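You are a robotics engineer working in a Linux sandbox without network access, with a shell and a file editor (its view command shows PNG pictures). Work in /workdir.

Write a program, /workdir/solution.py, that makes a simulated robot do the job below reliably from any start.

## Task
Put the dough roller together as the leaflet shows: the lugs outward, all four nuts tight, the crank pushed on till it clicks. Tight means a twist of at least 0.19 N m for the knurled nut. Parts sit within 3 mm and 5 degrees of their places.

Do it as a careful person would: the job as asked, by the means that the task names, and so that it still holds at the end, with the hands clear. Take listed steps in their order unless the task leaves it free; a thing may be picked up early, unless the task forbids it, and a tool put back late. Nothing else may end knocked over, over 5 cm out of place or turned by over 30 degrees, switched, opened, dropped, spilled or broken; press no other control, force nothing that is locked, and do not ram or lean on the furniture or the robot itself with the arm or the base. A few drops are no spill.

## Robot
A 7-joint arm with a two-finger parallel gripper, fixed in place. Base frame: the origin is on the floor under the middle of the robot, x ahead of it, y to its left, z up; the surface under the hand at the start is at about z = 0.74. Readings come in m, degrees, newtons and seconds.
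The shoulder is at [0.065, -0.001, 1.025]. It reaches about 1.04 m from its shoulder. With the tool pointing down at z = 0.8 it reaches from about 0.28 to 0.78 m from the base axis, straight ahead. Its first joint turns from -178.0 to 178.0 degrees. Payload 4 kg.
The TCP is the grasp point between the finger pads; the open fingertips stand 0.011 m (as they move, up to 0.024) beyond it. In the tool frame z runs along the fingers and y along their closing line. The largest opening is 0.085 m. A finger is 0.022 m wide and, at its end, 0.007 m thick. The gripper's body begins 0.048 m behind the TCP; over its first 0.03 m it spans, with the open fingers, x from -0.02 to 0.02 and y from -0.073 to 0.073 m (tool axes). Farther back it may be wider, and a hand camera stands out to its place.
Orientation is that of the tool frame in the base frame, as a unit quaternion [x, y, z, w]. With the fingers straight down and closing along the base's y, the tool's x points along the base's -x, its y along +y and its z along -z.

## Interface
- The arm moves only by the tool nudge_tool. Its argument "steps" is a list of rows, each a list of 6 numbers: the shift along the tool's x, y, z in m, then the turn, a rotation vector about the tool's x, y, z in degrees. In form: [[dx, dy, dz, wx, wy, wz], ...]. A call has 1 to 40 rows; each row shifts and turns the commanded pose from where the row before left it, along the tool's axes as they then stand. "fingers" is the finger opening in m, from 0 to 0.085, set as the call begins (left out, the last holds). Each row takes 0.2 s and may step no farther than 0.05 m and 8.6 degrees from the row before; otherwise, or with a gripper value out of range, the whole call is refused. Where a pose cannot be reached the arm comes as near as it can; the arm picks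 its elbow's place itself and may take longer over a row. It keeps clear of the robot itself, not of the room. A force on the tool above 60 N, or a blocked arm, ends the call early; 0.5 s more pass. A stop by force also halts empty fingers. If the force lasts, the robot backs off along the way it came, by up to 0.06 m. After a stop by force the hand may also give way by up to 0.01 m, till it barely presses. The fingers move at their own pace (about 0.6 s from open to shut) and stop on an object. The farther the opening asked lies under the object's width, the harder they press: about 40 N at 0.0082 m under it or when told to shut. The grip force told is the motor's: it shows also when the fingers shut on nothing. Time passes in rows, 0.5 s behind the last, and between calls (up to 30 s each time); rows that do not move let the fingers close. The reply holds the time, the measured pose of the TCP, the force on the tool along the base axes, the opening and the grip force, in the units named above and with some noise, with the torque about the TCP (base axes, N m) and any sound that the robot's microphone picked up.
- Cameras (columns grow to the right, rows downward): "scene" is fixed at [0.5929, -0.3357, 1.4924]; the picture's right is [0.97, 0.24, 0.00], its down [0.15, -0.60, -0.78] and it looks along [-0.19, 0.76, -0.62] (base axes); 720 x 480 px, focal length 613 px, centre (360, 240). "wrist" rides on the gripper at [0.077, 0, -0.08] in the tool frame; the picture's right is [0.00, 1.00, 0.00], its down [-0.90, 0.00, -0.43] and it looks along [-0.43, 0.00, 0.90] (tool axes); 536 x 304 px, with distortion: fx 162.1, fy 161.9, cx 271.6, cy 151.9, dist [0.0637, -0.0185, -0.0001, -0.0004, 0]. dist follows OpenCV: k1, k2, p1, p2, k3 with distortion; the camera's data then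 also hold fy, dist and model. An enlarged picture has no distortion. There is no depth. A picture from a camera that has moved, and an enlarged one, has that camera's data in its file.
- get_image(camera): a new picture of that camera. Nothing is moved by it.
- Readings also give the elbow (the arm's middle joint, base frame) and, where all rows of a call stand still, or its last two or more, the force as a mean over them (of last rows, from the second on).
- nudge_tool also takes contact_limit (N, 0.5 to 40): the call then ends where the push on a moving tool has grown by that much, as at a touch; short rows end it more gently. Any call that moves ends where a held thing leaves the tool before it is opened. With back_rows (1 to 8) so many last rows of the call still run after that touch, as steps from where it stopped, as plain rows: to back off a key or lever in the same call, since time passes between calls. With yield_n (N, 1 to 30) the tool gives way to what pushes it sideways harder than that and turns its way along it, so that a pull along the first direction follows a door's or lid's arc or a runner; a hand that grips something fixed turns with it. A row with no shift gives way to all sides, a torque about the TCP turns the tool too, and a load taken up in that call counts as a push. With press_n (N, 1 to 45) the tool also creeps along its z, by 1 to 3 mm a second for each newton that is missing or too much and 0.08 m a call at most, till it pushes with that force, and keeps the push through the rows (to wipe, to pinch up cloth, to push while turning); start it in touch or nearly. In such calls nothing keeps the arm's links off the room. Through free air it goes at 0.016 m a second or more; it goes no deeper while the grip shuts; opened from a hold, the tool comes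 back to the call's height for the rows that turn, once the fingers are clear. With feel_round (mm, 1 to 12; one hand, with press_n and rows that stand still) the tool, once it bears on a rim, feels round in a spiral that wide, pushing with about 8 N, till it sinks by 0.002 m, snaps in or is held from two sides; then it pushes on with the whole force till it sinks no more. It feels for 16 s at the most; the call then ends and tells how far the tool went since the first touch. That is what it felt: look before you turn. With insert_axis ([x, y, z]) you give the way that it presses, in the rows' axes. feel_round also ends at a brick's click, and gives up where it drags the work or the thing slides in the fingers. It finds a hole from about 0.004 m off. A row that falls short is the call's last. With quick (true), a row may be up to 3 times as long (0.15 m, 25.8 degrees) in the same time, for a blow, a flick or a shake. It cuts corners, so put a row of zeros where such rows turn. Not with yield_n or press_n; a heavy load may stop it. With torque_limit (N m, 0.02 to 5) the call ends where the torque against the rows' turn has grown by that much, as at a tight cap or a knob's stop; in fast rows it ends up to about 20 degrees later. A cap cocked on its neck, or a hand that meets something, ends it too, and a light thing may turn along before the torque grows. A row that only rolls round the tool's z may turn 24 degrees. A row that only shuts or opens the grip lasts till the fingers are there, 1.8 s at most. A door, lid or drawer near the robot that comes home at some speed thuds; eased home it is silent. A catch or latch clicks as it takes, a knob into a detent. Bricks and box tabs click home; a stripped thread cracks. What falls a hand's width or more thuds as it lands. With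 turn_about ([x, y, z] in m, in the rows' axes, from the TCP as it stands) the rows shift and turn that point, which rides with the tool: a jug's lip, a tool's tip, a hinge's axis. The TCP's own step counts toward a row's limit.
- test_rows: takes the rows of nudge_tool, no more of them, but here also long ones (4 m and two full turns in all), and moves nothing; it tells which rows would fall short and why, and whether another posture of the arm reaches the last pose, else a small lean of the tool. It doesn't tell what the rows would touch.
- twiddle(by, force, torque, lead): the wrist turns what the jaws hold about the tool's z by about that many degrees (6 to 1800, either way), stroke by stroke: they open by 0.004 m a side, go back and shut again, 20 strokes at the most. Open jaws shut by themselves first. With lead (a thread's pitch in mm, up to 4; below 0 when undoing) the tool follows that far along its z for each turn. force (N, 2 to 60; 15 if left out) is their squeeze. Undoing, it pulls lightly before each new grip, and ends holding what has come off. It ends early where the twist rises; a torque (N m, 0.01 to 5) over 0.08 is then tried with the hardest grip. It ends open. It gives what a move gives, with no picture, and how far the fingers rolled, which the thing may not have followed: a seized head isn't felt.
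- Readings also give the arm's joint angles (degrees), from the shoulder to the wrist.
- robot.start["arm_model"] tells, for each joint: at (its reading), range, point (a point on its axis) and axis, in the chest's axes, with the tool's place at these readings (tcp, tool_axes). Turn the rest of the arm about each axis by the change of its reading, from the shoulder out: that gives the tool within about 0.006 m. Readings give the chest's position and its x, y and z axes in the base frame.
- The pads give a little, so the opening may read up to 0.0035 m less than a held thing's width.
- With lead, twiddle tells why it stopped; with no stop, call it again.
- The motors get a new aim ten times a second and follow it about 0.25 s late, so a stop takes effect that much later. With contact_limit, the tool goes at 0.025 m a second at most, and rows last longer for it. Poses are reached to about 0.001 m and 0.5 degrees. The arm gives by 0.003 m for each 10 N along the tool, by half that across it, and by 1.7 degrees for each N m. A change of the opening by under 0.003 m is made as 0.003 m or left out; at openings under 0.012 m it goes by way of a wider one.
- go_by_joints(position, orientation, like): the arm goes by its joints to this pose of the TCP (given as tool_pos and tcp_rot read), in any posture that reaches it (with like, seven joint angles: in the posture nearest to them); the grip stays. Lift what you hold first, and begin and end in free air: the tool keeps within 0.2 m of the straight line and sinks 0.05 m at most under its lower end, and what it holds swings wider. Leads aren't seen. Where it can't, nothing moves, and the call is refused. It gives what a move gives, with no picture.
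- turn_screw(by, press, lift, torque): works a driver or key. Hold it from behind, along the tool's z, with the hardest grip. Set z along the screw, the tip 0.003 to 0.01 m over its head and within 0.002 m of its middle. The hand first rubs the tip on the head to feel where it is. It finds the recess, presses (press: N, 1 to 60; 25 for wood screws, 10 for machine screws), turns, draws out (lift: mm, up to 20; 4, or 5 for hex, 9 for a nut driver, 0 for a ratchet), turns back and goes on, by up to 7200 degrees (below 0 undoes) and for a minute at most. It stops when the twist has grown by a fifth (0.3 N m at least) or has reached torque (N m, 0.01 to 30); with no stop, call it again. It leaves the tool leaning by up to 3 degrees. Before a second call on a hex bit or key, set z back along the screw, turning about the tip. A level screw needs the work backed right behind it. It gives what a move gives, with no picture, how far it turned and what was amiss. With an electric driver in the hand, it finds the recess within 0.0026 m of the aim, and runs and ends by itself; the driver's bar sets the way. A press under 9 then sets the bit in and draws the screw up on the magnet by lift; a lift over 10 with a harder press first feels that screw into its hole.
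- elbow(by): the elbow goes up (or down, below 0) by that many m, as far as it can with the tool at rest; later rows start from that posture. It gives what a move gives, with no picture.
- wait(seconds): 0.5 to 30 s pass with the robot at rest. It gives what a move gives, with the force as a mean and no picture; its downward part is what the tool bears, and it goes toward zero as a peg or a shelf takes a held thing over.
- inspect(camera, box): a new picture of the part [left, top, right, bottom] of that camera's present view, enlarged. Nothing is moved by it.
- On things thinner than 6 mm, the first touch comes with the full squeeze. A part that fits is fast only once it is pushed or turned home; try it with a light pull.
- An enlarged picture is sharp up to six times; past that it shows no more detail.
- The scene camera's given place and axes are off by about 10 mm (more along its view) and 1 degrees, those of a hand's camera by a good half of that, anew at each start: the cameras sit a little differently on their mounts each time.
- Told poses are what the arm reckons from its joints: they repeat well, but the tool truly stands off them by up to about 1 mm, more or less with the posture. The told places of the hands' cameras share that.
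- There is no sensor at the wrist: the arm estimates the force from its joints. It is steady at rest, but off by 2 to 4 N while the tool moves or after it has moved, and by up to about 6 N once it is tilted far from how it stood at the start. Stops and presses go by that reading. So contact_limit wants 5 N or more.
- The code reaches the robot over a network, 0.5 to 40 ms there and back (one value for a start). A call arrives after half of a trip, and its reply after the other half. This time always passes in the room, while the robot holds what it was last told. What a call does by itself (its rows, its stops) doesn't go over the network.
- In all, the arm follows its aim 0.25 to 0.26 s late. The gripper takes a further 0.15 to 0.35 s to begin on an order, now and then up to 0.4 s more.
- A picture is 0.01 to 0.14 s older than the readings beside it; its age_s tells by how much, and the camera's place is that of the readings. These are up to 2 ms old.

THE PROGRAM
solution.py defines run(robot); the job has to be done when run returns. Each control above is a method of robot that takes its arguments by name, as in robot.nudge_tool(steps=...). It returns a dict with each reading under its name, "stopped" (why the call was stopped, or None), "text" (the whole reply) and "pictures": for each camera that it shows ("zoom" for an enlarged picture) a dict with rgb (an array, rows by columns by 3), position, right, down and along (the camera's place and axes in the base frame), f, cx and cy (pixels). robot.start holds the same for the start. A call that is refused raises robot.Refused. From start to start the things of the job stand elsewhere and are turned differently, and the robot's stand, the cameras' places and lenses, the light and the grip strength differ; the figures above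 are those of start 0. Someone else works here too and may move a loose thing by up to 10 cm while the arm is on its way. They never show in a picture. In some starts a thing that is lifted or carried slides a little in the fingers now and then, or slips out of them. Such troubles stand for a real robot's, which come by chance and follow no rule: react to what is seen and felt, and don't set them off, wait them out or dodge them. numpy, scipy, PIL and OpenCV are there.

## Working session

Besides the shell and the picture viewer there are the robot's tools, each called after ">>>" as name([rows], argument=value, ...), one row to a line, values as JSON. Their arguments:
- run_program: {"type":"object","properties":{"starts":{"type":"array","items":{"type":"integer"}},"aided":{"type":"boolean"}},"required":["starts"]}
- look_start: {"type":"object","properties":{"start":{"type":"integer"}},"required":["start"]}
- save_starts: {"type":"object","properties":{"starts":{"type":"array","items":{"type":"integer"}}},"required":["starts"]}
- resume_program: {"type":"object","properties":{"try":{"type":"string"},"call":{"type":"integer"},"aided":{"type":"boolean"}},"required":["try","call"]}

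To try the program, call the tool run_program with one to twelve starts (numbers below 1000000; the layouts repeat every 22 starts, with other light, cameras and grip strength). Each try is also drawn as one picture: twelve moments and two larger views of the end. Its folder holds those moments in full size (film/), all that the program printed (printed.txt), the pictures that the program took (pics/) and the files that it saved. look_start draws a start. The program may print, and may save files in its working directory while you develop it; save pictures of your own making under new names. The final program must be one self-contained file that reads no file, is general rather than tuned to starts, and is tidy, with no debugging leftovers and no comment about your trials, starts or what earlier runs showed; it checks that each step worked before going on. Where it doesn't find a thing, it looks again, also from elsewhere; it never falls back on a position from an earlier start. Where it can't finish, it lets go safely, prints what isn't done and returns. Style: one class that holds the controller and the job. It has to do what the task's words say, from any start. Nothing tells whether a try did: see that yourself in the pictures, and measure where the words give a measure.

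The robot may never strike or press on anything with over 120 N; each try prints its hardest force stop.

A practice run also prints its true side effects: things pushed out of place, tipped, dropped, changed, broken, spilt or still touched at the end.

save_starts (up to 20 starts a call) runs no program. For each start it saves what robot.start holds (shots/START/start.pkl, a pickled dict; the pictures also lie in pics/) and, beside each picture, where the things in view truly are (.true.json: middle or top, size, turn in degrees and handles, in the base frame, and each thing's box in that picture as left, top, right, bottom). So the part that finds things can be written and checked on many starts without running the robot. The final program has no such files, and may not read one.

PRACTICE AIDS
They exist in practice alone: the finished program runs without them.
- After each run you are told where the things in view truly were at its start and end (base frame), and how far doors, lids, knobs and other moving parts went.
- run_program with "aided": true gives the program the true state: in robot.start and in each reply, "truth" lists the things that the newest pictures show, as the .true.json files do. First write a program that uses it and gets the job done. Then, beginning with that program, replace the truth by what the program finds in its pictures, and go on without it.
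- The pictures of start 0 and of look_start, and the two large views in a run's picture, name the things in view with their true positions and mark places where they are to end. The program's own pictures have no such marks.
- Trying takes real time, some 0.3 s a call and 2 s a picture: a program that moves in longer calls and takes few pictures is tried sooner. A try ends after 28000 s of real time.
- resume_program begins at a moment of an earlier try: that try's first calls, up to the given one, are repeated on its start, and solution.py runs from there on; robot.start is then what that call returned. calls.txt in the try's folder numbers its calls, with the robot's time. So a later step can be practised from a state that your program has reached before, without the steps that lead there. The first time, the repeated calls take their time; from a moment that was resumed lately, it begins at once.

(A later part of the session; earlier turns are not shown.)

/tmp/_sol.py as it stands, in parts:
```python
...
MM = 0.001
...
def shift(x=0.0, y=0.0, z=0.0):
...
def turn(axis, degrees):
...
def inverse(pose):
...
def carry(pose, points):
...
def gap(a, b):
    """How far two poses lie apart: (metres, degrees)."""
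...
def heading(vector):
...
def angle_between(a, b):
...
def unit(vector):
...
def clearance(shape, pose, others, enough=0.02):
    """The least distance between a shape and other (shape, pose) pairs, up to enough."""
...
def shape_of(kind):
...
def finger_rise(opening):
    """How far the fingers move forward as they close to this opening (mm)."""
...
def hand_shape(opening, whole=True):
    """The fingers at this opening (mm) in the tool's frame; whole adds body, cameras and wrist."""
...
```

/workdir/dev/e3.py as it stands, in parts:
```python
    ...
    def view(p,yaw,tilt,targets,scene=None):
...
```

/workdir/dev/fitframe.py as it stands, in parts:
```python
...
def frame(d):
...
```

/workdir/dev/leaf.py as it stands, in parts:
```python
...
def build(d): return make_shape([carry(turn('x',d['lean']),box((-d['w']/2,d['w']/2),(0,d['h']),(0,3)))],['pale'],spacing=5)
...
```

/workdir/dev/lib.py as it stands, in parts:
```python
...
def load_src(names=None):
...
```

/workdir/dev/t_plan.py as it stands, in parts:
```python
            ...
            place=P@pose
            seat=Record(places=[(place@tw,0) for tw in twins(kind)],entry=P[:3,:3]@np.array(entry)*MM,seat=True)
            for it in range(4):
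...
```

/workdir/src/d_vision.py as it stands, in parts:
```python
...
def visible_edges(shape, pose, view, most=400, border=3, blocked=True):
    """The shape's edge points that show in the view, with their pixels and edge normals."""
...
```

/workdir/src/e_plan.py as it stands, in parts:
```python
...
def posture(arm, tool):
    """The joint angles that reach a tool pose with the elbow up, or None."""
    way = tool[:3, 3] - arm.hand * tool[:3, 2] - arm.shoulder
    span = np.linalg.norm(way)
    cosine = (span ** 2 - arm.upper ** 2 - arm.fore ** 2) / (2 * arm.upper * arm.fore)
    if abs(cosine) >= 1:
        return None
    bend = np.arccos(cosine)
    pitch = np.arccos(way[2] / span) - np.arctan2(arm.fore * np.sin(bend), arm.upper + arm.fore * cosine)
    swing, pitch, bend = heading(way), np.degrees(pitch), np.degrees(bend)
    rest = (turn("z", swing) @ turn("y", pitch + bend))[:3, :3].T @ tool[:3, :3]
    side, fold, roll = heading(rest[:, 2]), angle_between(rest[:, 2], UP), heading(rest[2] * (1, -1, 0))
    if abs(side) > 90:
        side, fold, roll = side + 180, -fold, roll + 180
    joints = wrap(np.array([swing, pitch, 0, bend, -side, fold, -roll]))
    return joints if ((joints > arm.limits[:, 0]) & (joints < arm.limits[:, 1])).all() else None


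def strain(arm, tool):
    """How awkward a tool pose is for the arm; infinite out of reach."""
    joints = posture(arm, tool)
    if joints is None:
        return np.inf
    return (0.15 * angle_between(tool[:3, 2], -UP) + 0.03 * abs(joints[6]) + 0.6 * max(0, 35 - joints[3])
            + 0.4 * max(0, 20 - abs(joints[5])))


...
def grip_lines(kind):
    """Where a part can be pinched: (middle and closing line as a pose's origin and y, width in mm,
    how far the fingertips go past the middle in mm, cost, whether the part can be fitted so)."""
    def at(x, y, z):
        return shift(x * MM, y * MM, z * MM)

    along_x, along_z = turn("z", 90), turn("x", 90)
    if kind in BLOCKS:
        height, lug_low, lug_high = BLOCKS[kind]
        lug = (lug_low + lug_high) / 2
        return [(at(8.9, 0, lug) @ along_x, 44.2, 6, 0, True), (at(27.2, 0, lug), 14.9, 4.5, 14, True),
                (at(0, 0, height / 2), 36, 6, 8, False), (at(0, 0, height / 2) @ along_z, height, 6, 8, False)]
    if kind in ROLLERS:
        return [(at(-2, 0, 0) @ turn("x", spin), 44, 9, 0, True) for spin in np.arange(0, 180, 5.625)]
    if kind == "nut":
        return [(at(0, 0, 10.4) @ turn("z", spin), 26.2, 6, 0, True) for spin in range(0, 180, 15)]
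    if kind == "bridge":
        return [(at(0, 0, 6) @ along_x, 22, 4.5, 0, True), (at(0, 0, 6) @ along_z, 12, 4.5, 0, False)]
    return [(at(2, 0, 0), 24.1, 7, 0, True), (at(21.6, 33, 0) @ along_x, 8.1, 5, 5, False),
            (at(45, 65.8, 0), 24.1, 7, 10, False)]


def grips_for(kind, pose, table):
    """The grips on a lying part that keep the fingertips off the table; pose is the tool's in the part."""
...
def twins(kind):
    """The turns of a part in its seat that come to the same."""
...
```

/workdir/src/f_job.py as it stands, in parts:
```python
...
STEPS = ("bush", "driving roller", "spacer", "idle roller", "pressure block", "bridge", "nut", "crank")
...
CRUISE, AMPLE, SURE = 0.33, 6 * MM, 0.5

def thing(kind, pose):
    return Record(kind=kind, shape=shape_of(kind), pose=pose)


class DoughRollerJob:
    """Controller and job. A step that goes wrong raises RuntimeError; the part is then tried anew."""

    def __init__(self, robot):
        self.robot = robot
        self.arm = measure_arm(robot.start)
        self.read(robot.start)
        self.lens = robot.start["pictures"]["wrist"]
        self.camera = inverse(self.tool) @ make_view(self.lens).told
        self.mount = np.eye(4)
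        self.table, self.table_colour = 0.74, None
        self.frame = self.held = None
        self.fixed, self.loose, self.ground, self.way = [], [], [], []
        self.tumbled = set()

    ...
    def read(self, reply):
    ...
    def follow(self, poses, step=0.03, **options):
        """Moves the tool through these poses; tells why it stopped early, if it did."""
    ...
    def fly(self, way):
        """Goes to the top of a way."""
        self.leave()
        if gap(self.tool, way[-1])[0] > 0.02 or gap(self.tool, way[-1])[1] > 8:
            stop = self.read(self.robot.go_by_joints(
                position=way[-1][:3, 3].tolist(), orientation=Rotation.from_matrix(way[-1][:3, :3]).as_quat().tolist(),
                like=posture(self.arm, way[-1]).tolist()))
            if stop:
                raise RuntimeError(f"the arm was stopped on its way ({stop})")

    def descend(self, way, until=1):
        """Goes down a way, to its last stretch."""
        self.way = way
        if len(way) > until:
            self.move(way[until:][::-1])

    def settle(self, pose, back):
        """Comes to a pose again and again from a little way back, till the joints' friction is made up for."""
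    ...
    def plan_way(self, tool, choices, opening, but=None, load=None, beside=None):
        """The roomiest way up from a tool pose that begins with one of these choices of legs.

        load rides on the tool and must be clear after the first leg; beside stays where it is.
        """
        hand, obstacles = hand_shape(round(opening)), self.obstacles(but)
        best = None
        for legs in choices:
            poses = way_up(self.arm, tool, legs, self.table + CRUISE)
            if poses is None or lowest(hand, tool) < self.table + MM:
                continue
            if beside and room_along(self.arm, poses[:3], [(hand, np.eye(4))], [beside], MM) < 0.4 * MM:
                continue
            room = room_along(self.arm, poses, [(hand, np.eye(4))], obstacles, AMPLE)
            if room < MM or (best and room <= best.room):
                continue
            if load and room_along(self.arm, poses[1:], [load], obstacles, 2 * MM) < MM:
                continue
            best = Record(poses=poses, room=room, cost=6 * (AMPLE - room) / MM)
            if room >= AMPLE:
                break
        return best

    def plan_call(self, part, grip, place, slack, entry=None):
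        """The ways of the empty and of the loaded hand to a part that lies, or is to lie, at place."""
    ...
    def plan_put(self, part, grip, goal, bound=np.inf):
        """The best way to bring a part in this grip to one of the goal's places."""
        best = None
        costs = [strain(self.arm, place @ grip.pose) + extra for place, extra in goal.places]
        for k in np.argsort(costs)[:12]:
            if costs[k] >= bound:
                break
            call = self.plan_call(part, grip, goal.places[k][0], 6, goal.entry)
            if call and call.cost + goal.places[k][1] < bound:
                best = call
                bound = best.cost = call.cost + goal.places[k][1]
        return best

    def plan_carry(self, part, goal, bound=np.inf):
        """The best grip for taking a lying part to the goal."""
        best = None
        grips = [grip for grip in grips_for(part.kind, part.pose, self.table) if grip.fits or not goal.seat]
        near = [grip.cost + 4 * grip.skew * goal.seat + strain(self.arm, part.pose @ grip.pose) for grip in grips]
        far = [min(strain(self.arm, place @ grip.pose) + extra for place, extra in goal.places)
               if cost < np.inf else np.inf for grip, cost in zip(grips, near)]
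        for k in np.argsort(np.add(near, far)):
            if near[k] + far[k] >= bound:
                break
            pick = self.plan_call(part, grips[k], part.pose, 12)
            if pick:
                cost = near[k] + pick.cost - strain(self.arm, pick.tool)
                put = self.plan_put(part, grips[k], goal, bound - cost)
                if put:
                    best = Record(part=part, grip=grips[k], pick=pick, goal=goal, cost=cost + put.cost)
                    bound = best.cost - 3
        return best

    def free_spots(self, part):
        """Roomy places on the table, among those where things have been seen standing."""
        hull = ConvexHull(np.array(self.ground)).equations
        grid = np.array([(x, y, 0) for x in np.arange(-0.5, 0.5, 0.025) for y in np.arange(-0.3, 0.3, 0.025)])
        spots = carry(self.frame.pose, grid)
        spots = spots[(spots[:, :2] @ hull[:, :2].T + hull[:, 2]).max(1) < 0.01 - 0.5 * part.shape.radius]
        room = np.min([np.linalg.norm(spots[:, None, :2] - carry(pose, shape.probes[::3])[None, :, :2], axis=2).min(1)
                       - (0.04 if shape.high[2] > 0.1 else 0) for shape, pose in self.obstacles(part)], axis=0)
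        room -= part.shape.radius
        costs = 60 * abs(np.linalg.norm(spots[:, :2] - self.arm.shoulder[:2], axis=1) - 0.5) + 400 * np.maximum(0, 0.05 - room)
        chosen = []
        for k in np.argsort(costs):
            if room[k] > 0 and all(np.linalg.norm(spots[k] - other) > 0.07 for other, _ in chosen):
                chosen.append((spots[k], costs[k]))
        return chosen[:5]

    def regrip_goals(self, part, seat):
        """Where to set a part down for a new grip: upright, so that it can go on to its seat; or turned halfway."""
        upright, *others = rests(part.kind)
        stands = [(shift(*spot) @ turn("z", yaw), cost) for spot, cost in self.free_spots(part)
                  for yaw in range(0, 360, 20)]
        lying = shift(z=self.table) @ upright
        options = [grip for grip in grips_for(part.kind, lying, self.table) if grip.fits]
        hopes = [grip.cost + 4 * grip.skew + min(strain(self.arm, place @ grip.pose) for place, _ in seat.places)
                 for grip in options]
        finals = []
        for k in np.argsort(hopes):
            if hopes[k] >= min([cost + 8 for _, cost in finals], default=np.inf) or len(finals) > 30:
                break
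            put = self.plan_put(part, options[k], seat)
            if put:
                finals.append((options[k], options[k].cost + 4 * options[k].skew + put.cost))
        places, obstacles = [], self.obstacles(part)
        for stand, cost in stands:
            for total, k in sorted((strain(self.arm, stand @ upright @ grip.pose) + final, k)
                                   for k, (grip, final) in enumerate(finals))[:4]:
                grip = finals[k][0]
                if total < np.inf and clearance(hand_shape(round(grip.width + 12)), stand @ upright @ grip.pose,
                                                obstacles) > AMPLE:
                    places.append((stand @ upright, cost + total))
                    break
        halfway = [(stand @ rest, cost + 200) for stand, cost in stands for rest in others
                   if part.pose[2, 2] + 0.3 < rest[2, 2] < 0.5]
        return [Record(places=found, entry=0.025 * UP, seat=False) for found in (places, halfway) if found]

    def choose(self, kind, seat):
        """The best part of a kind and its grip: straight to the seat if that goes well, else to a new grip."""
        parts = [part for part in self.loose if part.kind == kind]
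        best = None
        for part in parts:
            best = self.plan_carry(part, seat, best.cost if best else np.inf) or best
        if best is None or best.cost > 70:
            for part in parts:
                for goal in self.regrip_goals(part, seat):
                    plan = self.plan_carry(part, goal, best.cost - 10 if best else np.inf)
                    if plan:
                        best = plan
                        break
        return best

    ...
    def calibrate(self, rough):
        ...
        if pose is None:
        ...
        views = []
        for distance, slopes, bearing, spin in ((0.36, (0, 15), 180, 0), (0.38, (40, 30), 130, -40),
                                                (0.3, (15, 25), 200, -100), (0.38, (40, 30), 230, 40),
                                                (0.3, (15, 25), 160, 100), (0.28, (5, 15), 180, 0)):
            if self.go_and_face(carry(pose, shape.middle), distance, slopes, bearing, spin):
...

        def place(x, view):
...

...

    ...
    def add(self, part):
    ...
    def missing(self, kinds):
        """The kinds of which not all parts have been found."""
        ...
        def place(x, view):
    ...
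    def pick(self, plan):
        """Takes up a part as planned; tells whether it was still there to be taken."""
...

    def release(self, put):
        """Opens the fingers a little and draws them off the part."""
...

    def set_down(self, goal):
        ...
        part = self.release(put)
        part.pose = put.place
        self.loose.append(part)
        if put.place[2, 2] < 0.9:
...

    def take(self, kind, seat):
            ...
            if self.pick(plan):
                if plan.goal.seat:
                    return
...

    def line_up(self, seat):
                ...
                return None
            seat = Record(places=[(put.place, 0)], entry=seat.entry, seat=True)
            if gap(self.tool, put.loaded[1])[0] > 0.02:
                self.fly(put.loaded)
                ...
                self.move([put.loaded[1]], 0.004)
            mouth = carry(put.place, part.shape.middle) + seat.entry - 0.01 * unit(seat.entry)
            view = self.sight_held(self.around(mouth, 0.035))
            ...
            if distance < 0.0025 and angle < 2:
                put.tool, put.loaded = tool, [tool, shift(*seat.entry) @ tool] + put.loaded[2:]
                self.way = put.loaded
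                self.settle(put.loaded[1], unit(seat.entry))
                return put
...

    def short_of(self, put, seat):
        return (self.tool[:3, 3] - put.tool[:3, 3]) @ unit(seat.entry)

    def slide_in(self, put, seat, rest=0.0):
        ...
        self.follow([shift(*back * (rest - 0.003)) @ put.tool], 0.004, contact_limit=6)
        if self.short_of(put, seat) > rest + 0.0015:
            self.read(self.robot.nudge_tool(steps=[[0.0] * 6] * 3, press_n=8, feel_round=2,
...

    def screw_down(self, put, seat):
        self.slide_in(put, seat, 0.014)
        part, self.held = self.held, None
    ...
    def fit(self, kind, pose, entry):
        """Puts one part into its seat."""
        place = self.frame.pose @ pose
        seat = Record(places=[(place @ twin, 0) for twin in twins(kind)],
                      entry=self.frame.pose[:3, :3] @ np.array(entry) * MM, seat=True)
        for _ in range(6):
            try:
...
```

```bash
cd /workdir && python3 - <<'E'
s=open('src/e_plan.py').read()
s=s.replace('''        return [(at(0, 0, 6) @ along_x, 22, 4.5, 0, True), (at(0, 0, 6) @ along_z, 12, 4.5, 0, False)]''',
'''        return [(at(0, y, 6) @ along_x, 22, 1.5, abs(y) / 6, True) for y in (0, -24, 24)] + [
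            (at(0, 0, 6) @ along_z, 12, 4.5, 0, False)]''')
s=s.replace("26.2, 6, 0, True","26.2, 4.3, 0, True")
open('src/e_plan.py','w').write(s)
s=open('src/f_job.py').read()
s=s.replace("cost=6 * (AMPLE - room) / MM)","cost=1.2 * ((AMPLE - room) / MM) ** 2)")
s=s.replace('''        for k in np.argsort(np.add(near, far)):
            if near[k] + far[k] >= bound:
                break
''','''        patience = 400
        for k in np.argsort(np.add(near, far)):
            patience -= 1
            if near[k] + far[k] >= bound or patience < 0:
                break
''')
s=s.replace('''                    bound = best.cost - 3
''','''                    bound, patience = best.cost - 3, 30
''')
s=s.replace('''        for k in np.argsort(costs)[:12]:
            if costs[k] >= bound:
                break
''','''        for rank, k in enumerate(np.argsort(costs)):
            if costs[k] >= bound - 1 or rank > (5 if best else 12):
                break
''')
open('src/f_job.py','w').write(s)
E
cat > dev/t_roll.py <<'E'
import sys,time,pickle; sys.path.insert(0,'/workdir/dev')
from lib import *
globals().update(load_src())
obs=[(shape_of('frame'),np.eye(4))]
for beyond in (6,9):
  for roll in np.arange(15,55,3.75):
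    tool=shift(0,0,.09)@turn('x',180+roll)@shift(z=(beyond-11-finger_rise(44))*MM)
    out=[]
    for off in (0,-.002,-.004):
        c=min(clearance(hand_shape(44),shift(0,off*min(1,h/.008),h)@tool,obs) for h in np.arange(0,.08,.002)); out.append(round(c*1000,1))
    e=[round(1000*min(clearance(hand_shape(o),tool@shift(z=-h),obs) for h in np.arange(0,.06,.003)),1) for o in (47,50)]
    print(beyond,roll,out,e)
E
python3 dev/t_roll.py; (timeout 560 python3 dev/t_plan.py 1 2 3 4 5 6 7 8 9 > /tmp/p1.txt 2>&1 &  timeout 560 python3 dev/t_plan.py 18 10 11 12 13 14 15 16 17 19 > /tmp/p2.txt 2>&1; wait); cat /tmp/p2.txt | head -50; grep -c == /tmp/p1.txt /tmp/p2.txt
```

```text
6 15.0 [np.float64(-0.1), np.float64(-0.1), np.float64(-0.1)] [np.float64(-0.1), np.float64(-0.1)]
6 18.75 [np.float64(-0.2), np.float64(-0.2), np.float64(-0.2)] [np.float64(-0.2), np.float64(-0.2)]
6 22.5 [np.float64(-0.1), np.float64(-0.1), np.float64(-0.1)] [np.float64(-0.1), np.float64(-0.1)]
6 26.25 [np.float64(0.2), np.float64(0.2), np.float64(0.2)] [np.float64(0.2), np.float64(0.2)]
6 30.0 [np.float64(1.8), np.float64(1.9), np.float64(2.0)] [np.float64(2.0), np.float64(1.4)]
6 33.75 [np.float64(2.7), np.float64(3.6), np.float64(4.2)] [np.float64(3.0), np.float64(1.8)]
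6 37.5 [np.float64(3.4), np.float64(3.8), np.float64(4.2)] [np.float64(3.1), np.float64(2.0)]
6 41.25 [np.float64(4.1), np.float64(4.1), np.float64(4.1)] [np.float64(3.7), np.float64(3.2)]
6 45.0 [np.float64(5.2), np.float64(5.4), np.float64(5.4)] [np.float64(4.7), np.float64(4.0)]
6 48.75 [np.float64(3.7), np.float64(3.7), np.float64(3.7)] [np.float64(3.9), np.float64(3.7)]
6 52.5 [np.float64(1.9), np.float64(1.9), np.float64(1.9)] [np.float64(1.8), np.float64(1.4)]
9 15.0 [np.float64(-1.4), np.float64(-1.4), np.float64(-1.4)] [np.float64(-1.9), np.float64(-2.2)]
9 18.75 [np.float64(-1.5), np.float64(-1.5), np.float64(-1.5)] [np.float64(-1.5), np.float64(-1.5)]
9 22.5 [np.float64(-1.4), np.float64(-1.4), np.float64(-1.4)] [np.float64(-1.4), np.float64(-1.4)]
9 26.25 [np.float64(-1.1), np.float64(-1.1), np.float64(-1.1)] [np.float64(-1.1), np.float64(-1.1)]
9 30.0 [np.float64(1.2), np.float64(1.2), np.float64(1.2)] [np.float64(1.2), np.float64(0.5)]
9 33.75 [np.float64(1.6), np.float64(2.9), np.float64(2.9)] [np.float64(1.8), np.float64(0.7)]
9 37.5 [np.float64(2.2), np.float64(2.9), np.float64(3.4)] [np.float64(2.2), np.float64(1.0)]
9 41.25 [np.float64(2.7), np.float64(3.1), np.float64(3.5)] [np.float64(2.6), np.float64(1.2)]
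9 45.0 [np.float64(3.2), np.float64(3.2), np.float64(3.2)] [np.float64(2.9), np.float64(2.7)]
9 48.75 [np.float64(2.0), np.float64(2.0), np.float64(2.0)] [np.float64(1.4), np.float64(1.1)]
9 52.5 [np.float64(0.9), np.float64(0.9), np.float64(0.9)] [np.float64(-0.2), np.float64(-1.1)]
== start 18
  bush            STAGE w44 cost 58 | pick r0.46 lean 0->-19 j4 103 j7 -135 c4 | put lean 0->100 j4 80 j7 2 c53 | 6.3s
  bush            seat  w44 cost 45 | pick r0.56 lean 65->-80 j4 135 j7 2 c10 | put lean 65->-90 j4 91 j7 32 c27 | 4.0s
  bush            seat  w15 cost 23 | pick r0.49 lean 10->96 j4 78 j7 5 c2 | put lean 10->0 j4 79 j7 -101 c5 | 2.3s
  driving roller  seat  w44 cost 28 | pick r0.76 lean 23->-89 j4 41 j7 20 c4 | put lean 45->-90 j4 102 j7 140 c24 | 8.7s
  spacer: NO PLAN 3.4s [(array([0.148, 0.172]), np.float64(0.73)), (array([0.359, 0.103]), np.float64(0.64))]
  spacer          seat  w44 cost 7 | pick r0.64 lean 0->111 j4 62 j7 -68 c2 | put lean 0->180 j4 70 j7 -25 c5 | 1.5s
  idle roller     seat  w44 cost 11 | pick r0.81 lean 29->-78 j4 37 j7 24 c8 | put lean 8->-48 j4 65 j7 58 c3 | 0.6s
  pressure block  seat  w15 cost 28 | pick r0.54 lean 10->-54 j4 93 j7 26 c3 | put lean 10->-0 j4 34 j7 53 c11 | 2.5s
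  pressure block  seat  w15 cost 19 | pick r0.37 lean 0->140 j4 125 j7 43 c1 | put lean 0->180 j4 68 j7 67 c4 | 0.9s
  bridge          seat  w22 cost 19 | pick r0.59 lean 5->1 j4 84 j7 45 c2 | put lean 5->-90 j4 41 j7 -43 c13 | 11.3s
  bridge          seat  w22 cost 5 | pick r0.55 lean 0->-85 j4 84 j7 53 c2 | put lean 0->180 j4 64 j7 -25 c3 | 0.3s
  nut             seat  w26 cost 47 | pick r0.51 lean 10->-57 j4 105 j7 -2 c2 | put lean 10->-45 j4 37 j7 7 c5 | 21.8s
  nut             seat  w26 cost 3 | pick r0.43 lean 0->120 j4 110 j7 -3 c0 | put lean 0->135 j4 30 j7 3 c3 | 0.8s
  nut             seat  w26 cost 7 | pick r0.66 lean 0->-131 j4 50 j7 31 c7 | put lean 0->-150 j4 69 j7 3 c0 | 1.5s
  nut             STAGE w26 cost 14 | pick r0.71 lean 30->-5 j4 55 j7 95 c7 | put lean 30->-45 j4 128 j7 -1 c5 | 6.6s
  nut             seat  w26 cost 0 | pick r0.50 lean 0->135 j4 95 j7 1 c0 | put lean 0->120 j4 54 j7 6 c0 | 0.3s
  crank           seat  w24 cost 15 | pick r0.66 lean 5->-7 j4 56 j7 76 c3 | put lean 5->0 j4 77 j7 74 c12 | 3.2s
== start 10
  bush            seat  w15 cost 22 | pick r0.73 lean 10->-123 j4 55 j7 29 c2 | put lean 10->180 j4 106 j7 -71 c4 | 3.1s
  bush            seat  w15 cost 31 | pick r0.64 lean 5->13 j4 37 j7 -4 c1 | put lean 5->0 j4 45 j7 -34 c15 | 2.1s
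  driving roller  seat  w44 cost 24 | pick r0.35 lean 0->88 j4 125 j7 -80 c2 | put lean 45->-90 j4 111 j7 50 c21 | 9.3s
  spacer          seat  w15 cost 23 | pick r0.49 lean 10->-77 j4 103 j7 92 c4 | put lean 10->180 j4 103 j7 -69 c4 | 5.7s
  spacer          seat  w44 cost 11 | pick r0.58 lean 0->-32 j4 76 j7 -150 c6 | put lean 0->180 j4 56 j7 53 c5 | 0.7s
  idle roller     seat  w44 cost 4 | pick r0.44 lean 0->88 j4 108 j7 -82 c2 | put lean 0->90 j4 78 j7 -44 c1 | 1.1s
  pressure block  seat  w15 cost 19 | pick r0.51 lean 0->-3 j4 97 j7 -27 c1 | put lean 0->-0 j4 94 j7 -54 c4 | 4.4s
  pressure block  STAGE w44 cost 40 | pick r0.76 lean 10->160 j4 19 j7 -68 c13 | put lean 10->-140 j4 108 j7 25 c27 | 3.9s
  pressure block  seat  w15 cost 19 | pick r0.49 lean 0->40 j4 95 j7 -72 c2 | put lean 0->90 j4 47 j7 -36 c3 | 1.5s
  bridge          seat  w22 cost 18 | pick r0.20 lean 10->69 j4 137 j7 -4 c2 | put lean 10->90 j4 75 j7 32 c12 | 7.6s
  bridge          seat  w22 cost 6 | pick r0.38 lean 0->80 j4 119 j7 48 c1 | put lean 0->90 j4 53 j7 53 c4 | 0.2s
  nut             seat  w26 cost 1 | pick r0.53 lean 0->45 j4 88 j7 -18 c1 | put lean 0->60 j4 83 j7 7 c0 | 1.6s
  nut             seat  w26 cost 0 | pick r0.65 lean 0->107 j4 56 j7 -7 c0 | put lean 0->135 j4 93 j7 -4 c0 | 1.1s
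  nut             seat  w26 cost 24 | pick r0.25 lean 5->106 j4 138 j7 -0 c2 | put lean 5->30 j4 48 j7 -5 c2 | 0.8s
  nut             STAGE w26 cost 30 | pick r0.61 lean 20->136 j4 58 j7 61 c26 | put lean 20->20 j4 69 j7 -3 c4 | 6.3s
  nut             seat  w26 cost 0 | pick r0.49 lean 0->110 j4 96 j7 -4 c0 | put lean 0->135 j4 45 j7 6 c0 | 0.3s
  crank           STAGE w24 cost 38 | pick r0.78 lean 15->-172 j4 32 j7 -28 c5 | put lean 15->-170 j4 92 j7 -15 c33 | 3.7s
  crank           seat  w24 cost 12 | pick r0.59 lean 5->10 j4 64 j7 -8 c1 | put lean 5->0 j4 41 j7 -33 c11 | 0.9s
== start 11
  bush            seat  w15 cost 24 | pick r0.59 lean 10->-153 j4 92 j7 -28 c2 | put lean 10->180 j4 75 j7 -113 c6 | 2.8s
  bush            seat  w15 cost 24 | pick r0.41 lean 10->-34 j4 118 j7 -79 c4 | put lean 10->0 j4 74 j7 -66 c4 | 1.5s
  driving roller  seat  w44 cost 24 | pick r0.60 lean 0->-180 j4 70 j7 57 c2 | put lean 45->-90 j4 131 j7 90 c23 | 10.6s
  spacer          seat  w15 cost 21 | pick r0.55 lean 10->20 j4 67 j7 -32 c2 | put lean 10->-180 j4 73 j7 68 c4 | 2.5s
  spacer          seat  w44 cost 20 | pick r0.62 lean 0->-65 j4 64 j7 135 c16 | put lean 0->-180 j4 77 j7 12 c4 | 1.3s
  idle roller     seat  w44 cost 5 | pick r0.68 lean 0->-180 j4 45 j7 61 c2 | put lean 0->-180 j4 79 j7 90 c3 | 0.7s
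  pressure block  seat  w15 cost 24 | pick r0.50 lean 5->-19 j4 95 j7 -81 c3 | put lean 5->-0 j4 75 j7 -97 c7 | 1.8s
  pressure block  STAGE w44 cost 35 | pick r0.89 lean 40->-129 j4 38 j7 -40 c7 | put lean 40->-165 j4 119 j7 20 c28 | 1.8s
  pressure block  seat  w15 cost 20 | pick r0.51 lean 0->-165 j4 88 j7 49 c1 | put lean 0->90 j4 73 j7 -77 c4 | 0.8s
  bridge          seat  w22 cost 17 | pick r0.52 lean 5->163 j4 80 j7 28 c2 | put lean 5->90 j4 59 j7 -9 c11 | 8.4s
  bridge          seat  w22 cost 5 | pick r0.69 lean 0->118 j4 39 j7 -77 c2 | put lean 0->180 j4 73 j7 11 c3 | 0.2s
  nut             seat  w26 cost 0 | pick r0.47 lean 0->133 j4 101 j7 -2 c0 | put lean 0->105 j4 65 j7 6 c0 | 0.7s
/tmp/p1.txt:9
/tmp/p2.txt:10
```

```bash
cd /workdir && cat /tmp/p1.txt /tmp/p2.txt | awk '/==/{s=$0} /NO PLAN|Error|Trace/{print s, $0} {for(i=1;i<=NF;i++) if($i=="cost" && $(i+1)>42) print s,$0}' | cut -c1-190; cat /tmp/p1.txt /tmp/p2.txt | awk '/STAGE/{a[$1]++} END{for(k in a) print k,a[k]}'
```

```text
== start 1   nut             seat  w26 cost 45 | pick r0.59 lean 5->42 j4 67 j7 -41 c22 | put lean 5->90 j4 85 j7 1 c3 | 3.7s
== start 1   nut             seat  w26 cost 51 | pick r0.66 lean 5->124 j4 44 j7 -150 c29 | put lean 5->-90 j4 85 j7 1 c2 | 2.1s
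== start 2   driving roller  seat  w44 cost 43 | pick r0.55 lean 5->-15 j4 88 j7 35 c2 | put lean 23->-77 j4 130 j7 135 c42 | 7.3s
== start 2   bridge: NO PLAN 7.3s [(array([-0.134,  0.059]), np.float64(0.52))]
== start 8   nut             seat  w26 cost 49 | pick r0.58 lean 10->51 j4 62 j7 -15 c3 | put lean 10->45 j4 76 j7 -23 c6 | 4.4s
== start 9   nut             seat  w26 cost 52 | pick r0.54 lean 10->178 j4 74 j7 27 c7 | put lean 10->120 j4 82 j7 3 c5 | 3.7s
== start 18   bush            STAGE w44 cost 58 | pick r0.46 lean 0->-19 j4 103 j7 -135 c4 | put lean 0->100 j4 80 j7 2 c53 | 6.3s
== start 18   bush            seat  w44 cost 45 | pick r0.56 lean 65->-80 j4 135 j7 2 c10 | put lean 65->-90 j4 91 j7 32 c27 | 4.0s
== start 18   spacer: NO PLAN 3.4s [(array([0.148, 0.172]), np.float64(0.73)), (array([0.359, 0.103]), np.float64(0.64))]
== start 18   nut             seat  w26 cost 47 | pick r0.51 lean 10->-57 j4 105 j7 -2 c2 | put lean 10->-45 j4 37 j7 7 c5 | 21.8s
== start 11   nut             seat  w26 cost 48 | pick r0.63 lean 10->49 j4 43 j7 -24 c2 | put lean 10->45 j4 67 j7 -29 c6 | 2.5s
== start 15   nut             seat  w26 cost 62 | pick r0.53 lean 10->153 j4 78 j7 27 c16 | put lean 10->120 j4 71 j7 25 c6 | 2.2s
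spacer 4
nut 4
bush 6
pressure 4
crank 5
```

```bash
cd /workdir && python3 - <<'E'
s=open('src/e_plan.py').read()
s=s.replace("44, 9, 0, True","44, 6.5, 0, True")
open('src/e_plan.py','w').write(s)
s=open('src/f_job.py').read()
s=s.replace("4 * grip.skew","8 * grip.skew").replace("4 * options[k].skew","8 * options[k].skew")
s=s.replace("best.cost > 70","best.cost > 40")
# goals become lists of places
s=s.replace('''        costs = [strain(self.arm, place @ grip.pose) + extra for place, extra in goal.places]
''','''        costs = [strain(self.arm, place.pose @ grip.pose) + place.cost for place in goal]
''')
s=s.replace('''            call = self.plan_call(part, grip, goal.places[k][0], 6, goal.entry)
            if call and call.cost + goal.places[k][1] < bound:
                best = call
                bound = best.cost = call.cost + goal.places[k][1]
''','''            call = self.plan_call(part, grip, goal[k].pose, 6, goal[k].entry)
            if call and call.cost + goal[k].cost < bound:
                best, call.goal = call, goal[k]
                bound = best.cost = call.cost + goal[k].cost
''')
s=s.replace('''        grips = [grip for grip in grips_for(part.kind, part.pose, self.table) if grip.fits or not goal.seat]
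        near = [grip.cost + 8 * grip.skew * goal.seat + strain(self.arm, part.pose @ grip.pose) for grip in grips]
        far = [min(strain(self.arm, place @ grip.pose) + extra for place, extra in goal.places)
''','''        final = goal[0].seat is not None
        grips = [grip for grip in grips_for(part.kind, part.pose, self.table) if grip.fits or not final]
        near = [grip.cost + 8 * grip.skew * final + strain(self.arm, part.pose @ grip.pose) for grip in grips]
        far = [min(strain(self.arm, place.pose @ grip.pose) + place.cost for place in goal)
''')
s=s.replace("pick=pick, goal=goal, cost","pick=pick, goal=goal, final=final, cost")
s=s.replace("min(strain(self.arm, place @ grip.pose) for place, _ in seat.places)","min(strain(self.arm, place.pose @ grip.pose) + place.cost for place in seat)")
s=s.replace("places.append((stand @ upright, cost + total))","places.append(place_for(stand @ upright, 0.025 * UP, cost + total))")
s=s.replace("halfway = [(stand @ rest, cost + 200)","halfway = [place_for(stand @ rest, 0.025 * UP, cost + 200)")
s=s.replace("return [Record(places=found, entry=0.025 * UP, seat=False) for found in (places, halfway) if found]","return [goal for goal in (places, halfway) if goal]")
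s=s.replace('''def thing(kind, pose):
    return Record(kind=kind, shape=shape_of(kind), pose=pose)
''','''def thing(kind, pose):
    return Record(kind=kind, shape=shape_of(kind), pose=pose)


def place_for(pose, entry, cost=0.0, seat=None):
    """Where a part may be let go, the way in (backward from there), and the seat in which it then ends."""
    return Record(pose=pose, entry=entry, cost=cost, seat=seat)
''')
s=s.replace("if plan.goal.seat:","if plan.final:")
s=s.replace("            seat = Record(places=[(put.place, 0)], entry=seat.entry, seat=True)\n","            seat, entry = [put.goal], put.goal.entry\n")
s=s.replace("+ seat.entry - 0.01 * unit(seat.entry)","+ entry - 0.01 * unit(entry)").replace("shift(*seat.entry) @ tool]","shift(*entry) @ tool]").replace("self.settle(put.loaded[1], unit(seat.entry))","self.settle(put.loaded[1], unit(entry))")
s=s.replace("(put, seat, ","(put, ").replace("(put, seat)","(put)").replace("self, put, seat","self, put").replace("unit(seat.entry)","unit(put.goal.entry)")
s=s.replace('''        place = self.frame.pose @ pose
        seat = Record(places=[(place @ twin, 0) for twin in twins(kind)],
                      entry=self.frame.pose[:3, :3] @ np.array(entry) * MM, seat=True)
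''','''        seat = self.seat_goal(kind, pose, entry)
''')
s=s.replace('''    def free_spots(self, part):''','''    def seat_goal(self, kind, pose, entry):
        """The places in which a part counts as seated; if need be, a block slides the last bit by itself."""
        entry = self.frame.pose[:3, :3] @ np.array(entry) * MM
        seats = [self.frame.pose @ pose @ twin for twin in twins(kind)]
        return [place_for(shift(z=short) @ seat, entry - short * UP, 35 + short / MM if short else 0, seat)
                for seat in seats for short in ((0, 0.007, 0.014) if kind in ("bush", "spacer") else (0,))]

    def free_spots(self, part):''')
s=s.replace('''                part.pose = put.place
                self.fixed.append(part)''','''                part.pose = put.goal.seat
                self.fixed.append(part)''')
open('src/f_job.py','w').write(s)
s=open('dev/t_plan.py').read()
s=s.replace("seat=Record(places=[(place@tw,0) for tw in twins(kind)],entry=P[:3,:3]@np.array(entry)*MM,seat=True)","seat=job.seat_goal(kind,pose,entry)").replace("plan.goal.seat","plan.final")
open('dev/t_plan.py','w').write(s)
E
cat > dev/hooks.py <<'E'


# ================================================================ development hooks (never in the final program)
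import time as _time, pickle as _pickle
from PIL import Image as _Image
_KIND={'brass bush':'bush','spacer block':'spacer','pressure block':'pressure block','knurled nut':'nut','bearing bridge':'bridge','crank':'crank','driving roller':'driving roller','idle roller':'idle roller'}
_S=Record(n=0,pics=0,job=None,truth=[],depth=0)
def _p(*a): print(f'[{_S.n:3d}|{_S.pics:3d}]'+' '*_S.depth,*a,flush=True)
def _r(v,k=1): return np.round(np.asarray(v,float),k).tolist()
def _inframe(pose):
    r=inverse(_S.job.frame.pose)@pose
    return f'{_r(r[:3,3]*1000)} yaw {heading(r[:3,0]):.1f} tilt {angle_between(r[:3,2],UP):.1f}'
def _desc(tool):
    j=posture(_S.job.arm,tool); z=_S.job.frame.pose[:3,:3].T@-tool[:3,2]
    return f"lean {angle_between(tool[:3,2],-UP):.0f}>{heading(z):.0f} j4 {j[3]:.0f} j7 {j[6]:.0f}"
def _overlay(view,items,name):
    im=view.rgb.copy()
    for sh,pose in items:
        b=view.blockers; view.blockers=[e for e in b if e[0] is not sh]
        e=visible_edges(sh,pose,view,300); view.blockers=b
        for p,o in zip(e.pixels,e.outline):
            cv2.circle(im,(int(round(p[0]*16)),int(round(p[1]*16))),12,(255,0,255) if o else (0,255,255),-1,cv2.LINE_AA,4)
    _Image.fromarray(im).save(f'o{_S.pics:03d}_{name}.jpg',quality=88)
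class _Spy:
    def __init__(s,robot): s.r=robot; s.start=robot.start; s.Refused=robot.Refused
    def __getattr__(s,name):
        f=getattr(s.r,name)
        def call(**k):
            _S.n+=1
            try: r=f(**k)
            except Exception as e:
                _p('REFUSED',name,e); raise
            if r.get('pictures'): _S.pics+=1
            if r.get('truth'): _S.truth=r['truth']
            o={a:b for a,b in k.items() if a not in('steps','position','orientation','like','camera','box')}
            odd=[l for l in r['text'].split('\n') if l.split(':')[0] not in ('clock','tool_pos','tcp_rot','wrist_force','mean force','torque','opening','grip_force','joint angles','elbow','chest position','chest axes',"joints allow a turn about the tool's z of") and l.strip() and not l.startswith('truth')]
            if name in('nudge_tool','go_by_joints','twiddle','wait') and (VERBOSE or r['stopped'] or name=='twiddle' or 'sound' in r or 'press_n' in o):
                _p('   .',name,len(k.get('steps',[])),{a:(_r(b,3)) for a,b in o.items()},'t',r['clock'],'F',r['wrist_force'],'T',r['torque'],'op',r['opening'],r['grip_force'],'j',_r(r['joint angles'],0),'|',' / '.join(odd)[:400])
            return r
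        return call
def _wrap(name,after=None,before=None):
    f=getattr(DoughRollerJob,name)
    def g(self,*a,**k):
        _S.job=self
        if before: before(self,*a,**k)
        t=_time.process_time()
        r=f(self,*a,**k)
        _S.cpu=_time.process_time()-t
        if after: after(self,r,*a,**k)
        return r
    setattr(DoughRollerJob,name,g)
_fe=fit_edges
def fit_edges(*a,**k):
    r=_fe(*a,**k); _S.fit=r; _S.views=a[1]; return r
_fl=fit_lying
def fit_lying(*a,**k):
    r=_fl(*a,**k); _S.mark=r[1]; return r
_lo=locate
def locate(shape,view,*a,**k):
    r=_lo(shape,view,*a,**k); _S.__dict__.setdefault('marks',[]).append(round(r[1],2)); _S.view=view; return r
def _vs_truth(part):
    c=carry(part.pose,part.shape.middle)
    T=[t for t in _S.truth if _KIND.get(t['name'])==part.kind]
    if not T: return ''
    t=min(T,key=lambda t:np.linalg.norm(c-t['centre'])); return f"err {_r((c-t['centre'])*1000)} yaw {heading(part.pose[:3,0]):.1f} vs {t['yaw']} tilt {t['tilt']}"
def _cal(self,r,rough):
    _p('calibrated',len(_S.views),'views share',round(_S.fit[1],2),'frame',_r(self.frame.pose[:3,3],4),round(heading(self.frame.pose[:3,0]),2),'x',_r(_S.fit[0]*1000))
    for i,v in enumerate(_S.views): _overlay(v,[(self.frame.shape,self.frame.pose)],f'cal{i}')
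_wrap('calibrate',_cal)
def _id(self,r,kinds,middle,radius):
    _p('identify',kinds,_r(carry(inverse(self.frame.pose),middle)*1000,0),_S.marks,'->',r and (r.kind,_inframe(r.pose),_vs_truth(r)),f'{_S.cpu:.1f}s')
    if r and OVERLAYS>1: _overlay(_S.view,[(r.shape,r.pose)],'id')
_wrap('identify',_id,lambda *a:setattr(_S,'marks',[]))
_wrap('scan',lambda self,r:_p('scan changed',r,'missing',self.missing(STEPS),len(self.loose)))
_wrap('note_cradle',lambda self,r,x:_p('cradle',_inframe(self.fixed[-1].pose)))
def _ch(self,r,kind,seat):
    _p('choose',kind,r and f"{'seat' if r.final else 'STAGE'} w{r.grip.width:.0f} cost {r.cost:.0f} at {_inframe(r.part.pose)} {_desc(r.pick.tool)}",f'{_S.cpu:.1f}s')
_wrap('choose',_ch)
def _sl(self,r,part):
    _p('sight_lying',r,round(_S.mark,2),_inframe(part.pose),_vs_truth(part)); _overlay(_S.views[0],[(part.shape,part.pose)],'lying')
_wrap('sight_lying',_sl)
def _sh(self,r,*a):
    pose=r.tool@inverse(self.held.grip.pose)
    _p('sight_held share',round(_S.fit[1],2),_S.fit[2],'x',_r(_S.fit[0][:3]*1000,2),_r(np.degrees(_S.fit[0][3:]),2),_inframe(pose),_vs_truth(Record(kind=self.held.kind,shape=self.held.shape,pose=pose)))
    if not a: _overlay(r,[(self.held.shape,pose)],'held')
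_wrap('sight_held',_sh)
def _sf(self,r,view):
    _p('sight_frame share',round(_S.fit[1],2),_S.fit[2],'x',_r(_S.fit[0]*1000,2))
    _overlay(view,[(self.frame.shape,r),(self.held.shape,view.tool@inverse(self.held.grip.pose))],'frame')
_wrap('sight_frame',_sf)
_wrap('settle',lambda self,r,pose,back:_p('settled',_r(self.frame.pose[:3,:3].T@(self.tool[:3,3]-pose[:3,3])*1000,2),round(gap(self.tool,pose)[1],2),_desc(pose)))
_wrap('short_of',lambda self,r,put:_p('short',round(r*1000,2),'off',_r(self.frame.pose[:3,:3].T@(self.tool[:3,3]-put.tool[:3,3])*1000,2),'F',_r(self.frame.pose[:3,:3].T@self.reply['wrist_force'])))
_wrap('fit',lambda self,r,kind,*a:_p('== fitted',kind,'clock',self.reply['clock']))
_run=run
def run(robot):
    t=_time.time()
    try: _run(_Spy(robot))
    finally: _p('END wall',round(_time.time()-t),'cpu',round(_time.process_time()))
E
cat > build.sh <<'E'
#!/bin/bash
# ./build.sh            -> the final program;  ./build.sh dev [python statements] -> with tracing hooks
cd /workdir
cat src/*.py > solution.py
if [ "$1" = dev ]; then cat dev/hooks.py >> solution.py; printf 'VERBOSE=False\nOVERLAYS=1\n%s\n' "$2" >> solution.py; fi
python3 -m py_compile solution.py && wc -l solution.py
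E
chmod +x build.sh; timeout 300 python3 dev/t_plan.py 18 | head -8; ./build.sh dev 'VERBOSE=True;OVERLAYS=2'
```

```text
== start 18
  bush            STAGE w44 cost 58 | pick r0.46 lean 0->-19 j4 103 j7 -135 c4 | put lean 0->100 j4 80 j7 2 c53 | 5.4s
  bush            seat  w44 cost 45 | pick r0.56 lean 65->-80 j4 135 j7 2 c10 | put lean 65->-90 j4 91 j7 32 c27 | 4.5s
  bush            seat  w15 cost 23 | pick r0.49 lean 10->96 j4 78 j7 5 c2 | put lean 10->0 j4 79 j7 -101 c5 | 1.5s
  driving roller  seat  w44 cost 20 | pick r0.76 lean 23->-89 j4 41 j7 20 c4 | put lean 45->-90 j4 103 j7 140 c16 | 5.9s
  spacer          seat  w44 cost 56 | pick r0.73 lean 10->-44 j4 44 j7 34 c3 | put lean 10->-90 j4 45 j7 -46 c53 | 8.1s
  spacer          seat  w44 cost 7 | pick r0.64 lean 0->111 j4 62 j7 -68 c2 | put lean 0->180 j4 70 j7 -25 c5 | 0.2s
  idle roller     seat  w44 cost 8 | pick r0.81 lean 29->-78 j4 37 j7 24 c5 | put lean 8->-48 j4 65 j7 58 c3 | 0.4s
1497 solution.pyTraceback (most recent call last):
  File "/workdir/dev/t_plan.py", line 41, in <module>
    print(f"  {kind:15s} {'seat ' if plan.final else 'STAGE'} w{plan.grip.width:.0f} cost {plan.cost:.0f} | pick r{np.hypot(*(plan.part.pose[:2,3]-(.06,0))):.2f} {describe(job,plan.pick.tool)} c{plan.pick.cost:.0f} | put {describe(job,put.tool)} c{put.cost:.0f} | {time.time()-t0:.1f}s",flush=True)
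    ~~~~~^^^^^^^^^^^^^^^^^^^^^^^^^^^^^^^^^^^^^^^^^^^^^^^^^^^^^^^^^^^^^^^^^^^^^^^^^^^^^^^^^^^^^^^^^^^^^^^^^^^^^^^^^^^^^^^^^^^^^^^^^^^^^^^^^^^^^^^^^^^^^^^^^^^^^^^^^^^^^^^^^^^^^^^^^^^^^^^^^^^^^^^^^^^^^^^^^^^^^^^^^^^^^^^^^^^^^^^^^^^^^^^^^^^^^^^^^^^^^^^^^^^^^^^^^^^^^^^^^^^^^^^^^^^^^^^^^^^^^^^^^^^^^^^^^
BrokenPipeError: [Errno 32] Broken pipe
Exception ignored on flushing sys.stdout:
BrokenPipeError: [Errno 32] Broken pipe
```

>>> run_program(starts=[0], aided=true)

```text
start 0: the program crashed; ended at 9 s after 8 calls; force stops 0; side effects: none; picture: runs/007_start0/film.png
truly, at the start (base frame, m): brass bush middle [0.563, 0.406, 0.75], turned 95.0 degrees; brass bush middle [0.557, 0.205, 0.75], turned 8.0 degrees; spacer block middle [0.369, 0.274, 0.763], turned -120.0 degrees; spacer block middle [0.744, 0.236, 0.763], turned -78.0 degrees; pressure block middle [0.545, 0.551, 0.75], turned -15.0 degrees; pressure block middle [0.622, 0.45, 0.75], turned 163.0 degrees; driving roller middle [0.141, 0.631, 0.774], turned -135.0 degrees; idle roller middle [0.192, 0.708, 0.774], turned -135.0 degrees; bearing bridge middle [0.035, 0.529, 0.746], turned -127.0 degrees; bearing bridge middle [0.26, 0.752, 0.746], turned -173.0 degrees; knurled nut middle [0.232, 0.379, 0.748], turned 83.0 degrees; knurled nut middle [0.149, 0.52, 0.748], turned 146.0 degrees; knurled nut middle [0.316, 0.332, 0.748], turned 157.0 degrees; knurled nut middle [0.208, 0.481, 0.748], turned 118.0 degrees; crank middle [0.693, 0.392, 0.752], turned 45.0 degrees; roller cradle middle [0.159, 0.675, 0.758], turned -45.0 degrees
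truly, at the end (base frame, m): brass bush middle [0.563, 0.406, 0.75], turned 95.0 degrees; brass bush middle [0.557, 0.205, 0.75], turned 8.0 degrees; spacer block middle [0.369, 0.274, 0.763], turned -120.0 degrees; spacer block middle [0.744, 0.236, 0.763], turned -78.0 degrees; pressure block middle [0.545, 0.551, 0.75], turned -15.0 degrees; pressure block middle [0.622, 0.45, 0.75], turned 163.0 degrees; driving roller middle [0.141, 0.631, 0.774], turned -135.0 degrees; idle roller middle [0.192, 0.708, 0.774], turned -135.0 degrees; bearing bridge middle [0.035, 0.529, 0.746], turned -127.0 degrees; bearing bridge middle [0.26, 0.752, 0.746], turned -173.0 degrees; knurled nut middle [0.232, 0.379, 0.748], turned 83.0 degrees; knurled nut middle [0.149, 0.52, 0.748], turned 146.0 degrees; knurled nut middle [0.316, 0.332, 0.748], turned 157.0 degrees; knurled nut middle [0.208, 0.481, 0.748], turned 118.0 degrees; crank middle [0.693, 0.392, 0.752], turned 45.0 degrees
[  2|  1]    . go_by_joints 0 {} t 6.4 F [0.7, 0.7, -1.5] T [-0.14, 0.14, -0.01] op 0.0851 0.0 j [56.0, 17.0, -1.0, 84.0, 1.0, 53.0, -0.0] | 
[  3|  1]    . nudge_tool 1 {} t 7.1 F [0.6, 1.5, -0.8] T [-0.28, 0.19, 0.0] op 0.0851 0.0 j [56.0, 17.0, -1.0, 85.0, 0.0, 53.0, 0.0] | 
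[  5|  2]    . go_by_joints 0 {} t 8.3 F [1.2, -0.5, 0.7] T [0.0, 0.48, -0.02] op 0.0851 0.0 j [53.0, 14.0, -0.0, 88.0, -0.0, 52.0, 0.0] | 
[  6|  2]    . nudge_tool 1 {} t 9.0 F [2.2, -0.1, -0.1] T [-0.01, 0.51, 0.06] op 0.0851 0.1 j [54.0, 15.0, -0.0, 88.0, 0.0, 52.0, -0.0] | 
[  8|  3] REFUSED go_by_joints it found no way there; nothing moved
[  8|  3] END wall 6 cpu 1
Traceback (most recent call last):
  File "solution.py", line 1493, in run
    try: _run(_Spy(robot))
         ~~~~^^^^^^^^^^^^^
  File "solution.py", line 1396, in run
    DoughRollerJob(robot).run()
    ~~~~~~~~~~~~~~~~~~~~~~~~~^^
  File "solution.py", line 1387, in run
    self.find_frame()
    ~~~~~~~~~~~~~~~^^
  File "solution.py", line 1099, in find_frame
    self.calibrate(rough)
    ~~~~~~~~~~~~~~^^^^^^^
  File "solution.py", line 1443, in g
    r=f(self,*a,**k)
  File "solution.py", line 1116, in calibrate
    if self.go_and_face(carry(pose, shape.middle), distance, slopes, bearing, spin):
       ~~~~~~~~~~~~~~~~^^^^^^^^^^^^^^^^^^^^^^^^^^^^^^^^^^^^^^^^^^^^^^^^^^^^^^^^^^^^
  File "solution.py", line 1072, in go_and_face
    self.fly(way.poses)
    ~~~~~~~~^^^^^^^^^^^
  File "solution.py", line 869, in fly
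    stop = self.read(self.robot.go_by_joints(
                     ~~~~~~~~~~~~~~~~~~~~~~~^
  File "solution.py", line 1426, in call
    try: r=f(**k)
           ~^^^^^
Refused: it found no way there; nothing moved
```

```bash
cd /workdir && python3 - <<'E'
s=open('src/e_plan.py').read()
s=s.replace("    if abs(cosine) >= 1:\n","    if abs(cosine) >= 1 or np.hypot(*way[:2]) < 0.19:\n")
s=s.replace('''def strain(arm''','''def tool_at(arm, joints):
    pose = shift(*arm.shoulder)
    for (twist_by, fold_by), length in zip(np.reshape(joints[:6], (3, 2)) * [(1, 1), (-1, 1), (-1, 1)],
                                           (arm.upper, arm.fore, arm.hand)):
        pose = pose @ turn("z", twist_by) @ turn("y", fold_by) @ shift(z=length)
    return pose @ turn("z", 180 - joints[6])


def strain(arm''')
open('src/e_plan.py','w').write(s)
s=open('src/f_job.py').read()
a=s.index("        if gap(self.tool, way[-1])[0] > 0.02 or"); b=s.index("    def descend(")
s=s[:a]+'''        top, joints = way[-1], posture(self.arm, way[-1])
        if np.abs(joints - self.reply["joint angles"]).max() < 5:
            return
        try:
            stop = self.read(self.robot.go_by_joints(
                position=top[:3, 3].tolist(), orientation=Rotation.from_matrix(top[:3, :3]).as_quat().tolist(),
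                like=joints.tolist()))
        except self.robot.Refused:
            poses = [tool_at(self.arm, angles) for angles in np.linspace(self.reply["joint angles"], joints, 16)[1:-1]]
            floor = min(self.tool[2, 3], top[2, 3])
            stop = self.follow([shift(z=max(0, floor - pose[2, 3])) @ pose for pose in poses] + [top])
        if stop or gap(self.tool, top)[0] > 0.03:
            raise RuntimeError(f"the arm did not get across ({stop})")

'''+s[b:]
s=s.replace("""((0.36, (0, 15), 180, 0), (0.38, (40, 30), 130, -40),
                                                (0.3, (15, 25), 200, -100), (0.38, (40, 30), 230, 40),
                                                (0.3, (15, 25), 160, 100), (0.28, (5, 15), 180, 0)):""","""((0.36, (0, 15), 180, 0), (0.36, (35, 25, 15), 110, -30),
                                                (0.3, (5, 15, 25), 200, -100), (0.36, (35, 25, 15), 250, 30),
                                                (0.3, (5, 15, 25), 160, 100), (0.28, (10, 0), 0, 0)):""")
open('src/f_job.py','w').write(s)
import sys,pickle; sys.path.insert(0,'dev')
from lib import *
g=load_src(); st=pickle.load(open('shots/18/start.pkl','rb')); arm=g['measure_arm'](st)
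print(g['tool_at'](arm,np.array(st['joint angles'])).round(3),st['tool_pos'])
E
./build.sh dev 'VERBOSE=True;OVERLAYS=2'
```

```text
[[-1.00e+00  2.00e-03  0.00e+00  4.16e-01]
 [ 2.00e-03  1.00e+00  1.00e-03  1.32e-01]
 [-0.00e+00  1.00e-03 -1.00e+00  1.14e+00]
 [ 0.00e+00  0.00e+00  0.00e+00  1.00e+00]] [0.4056, 0.1323, 1.1422]
1512 solution.py
```

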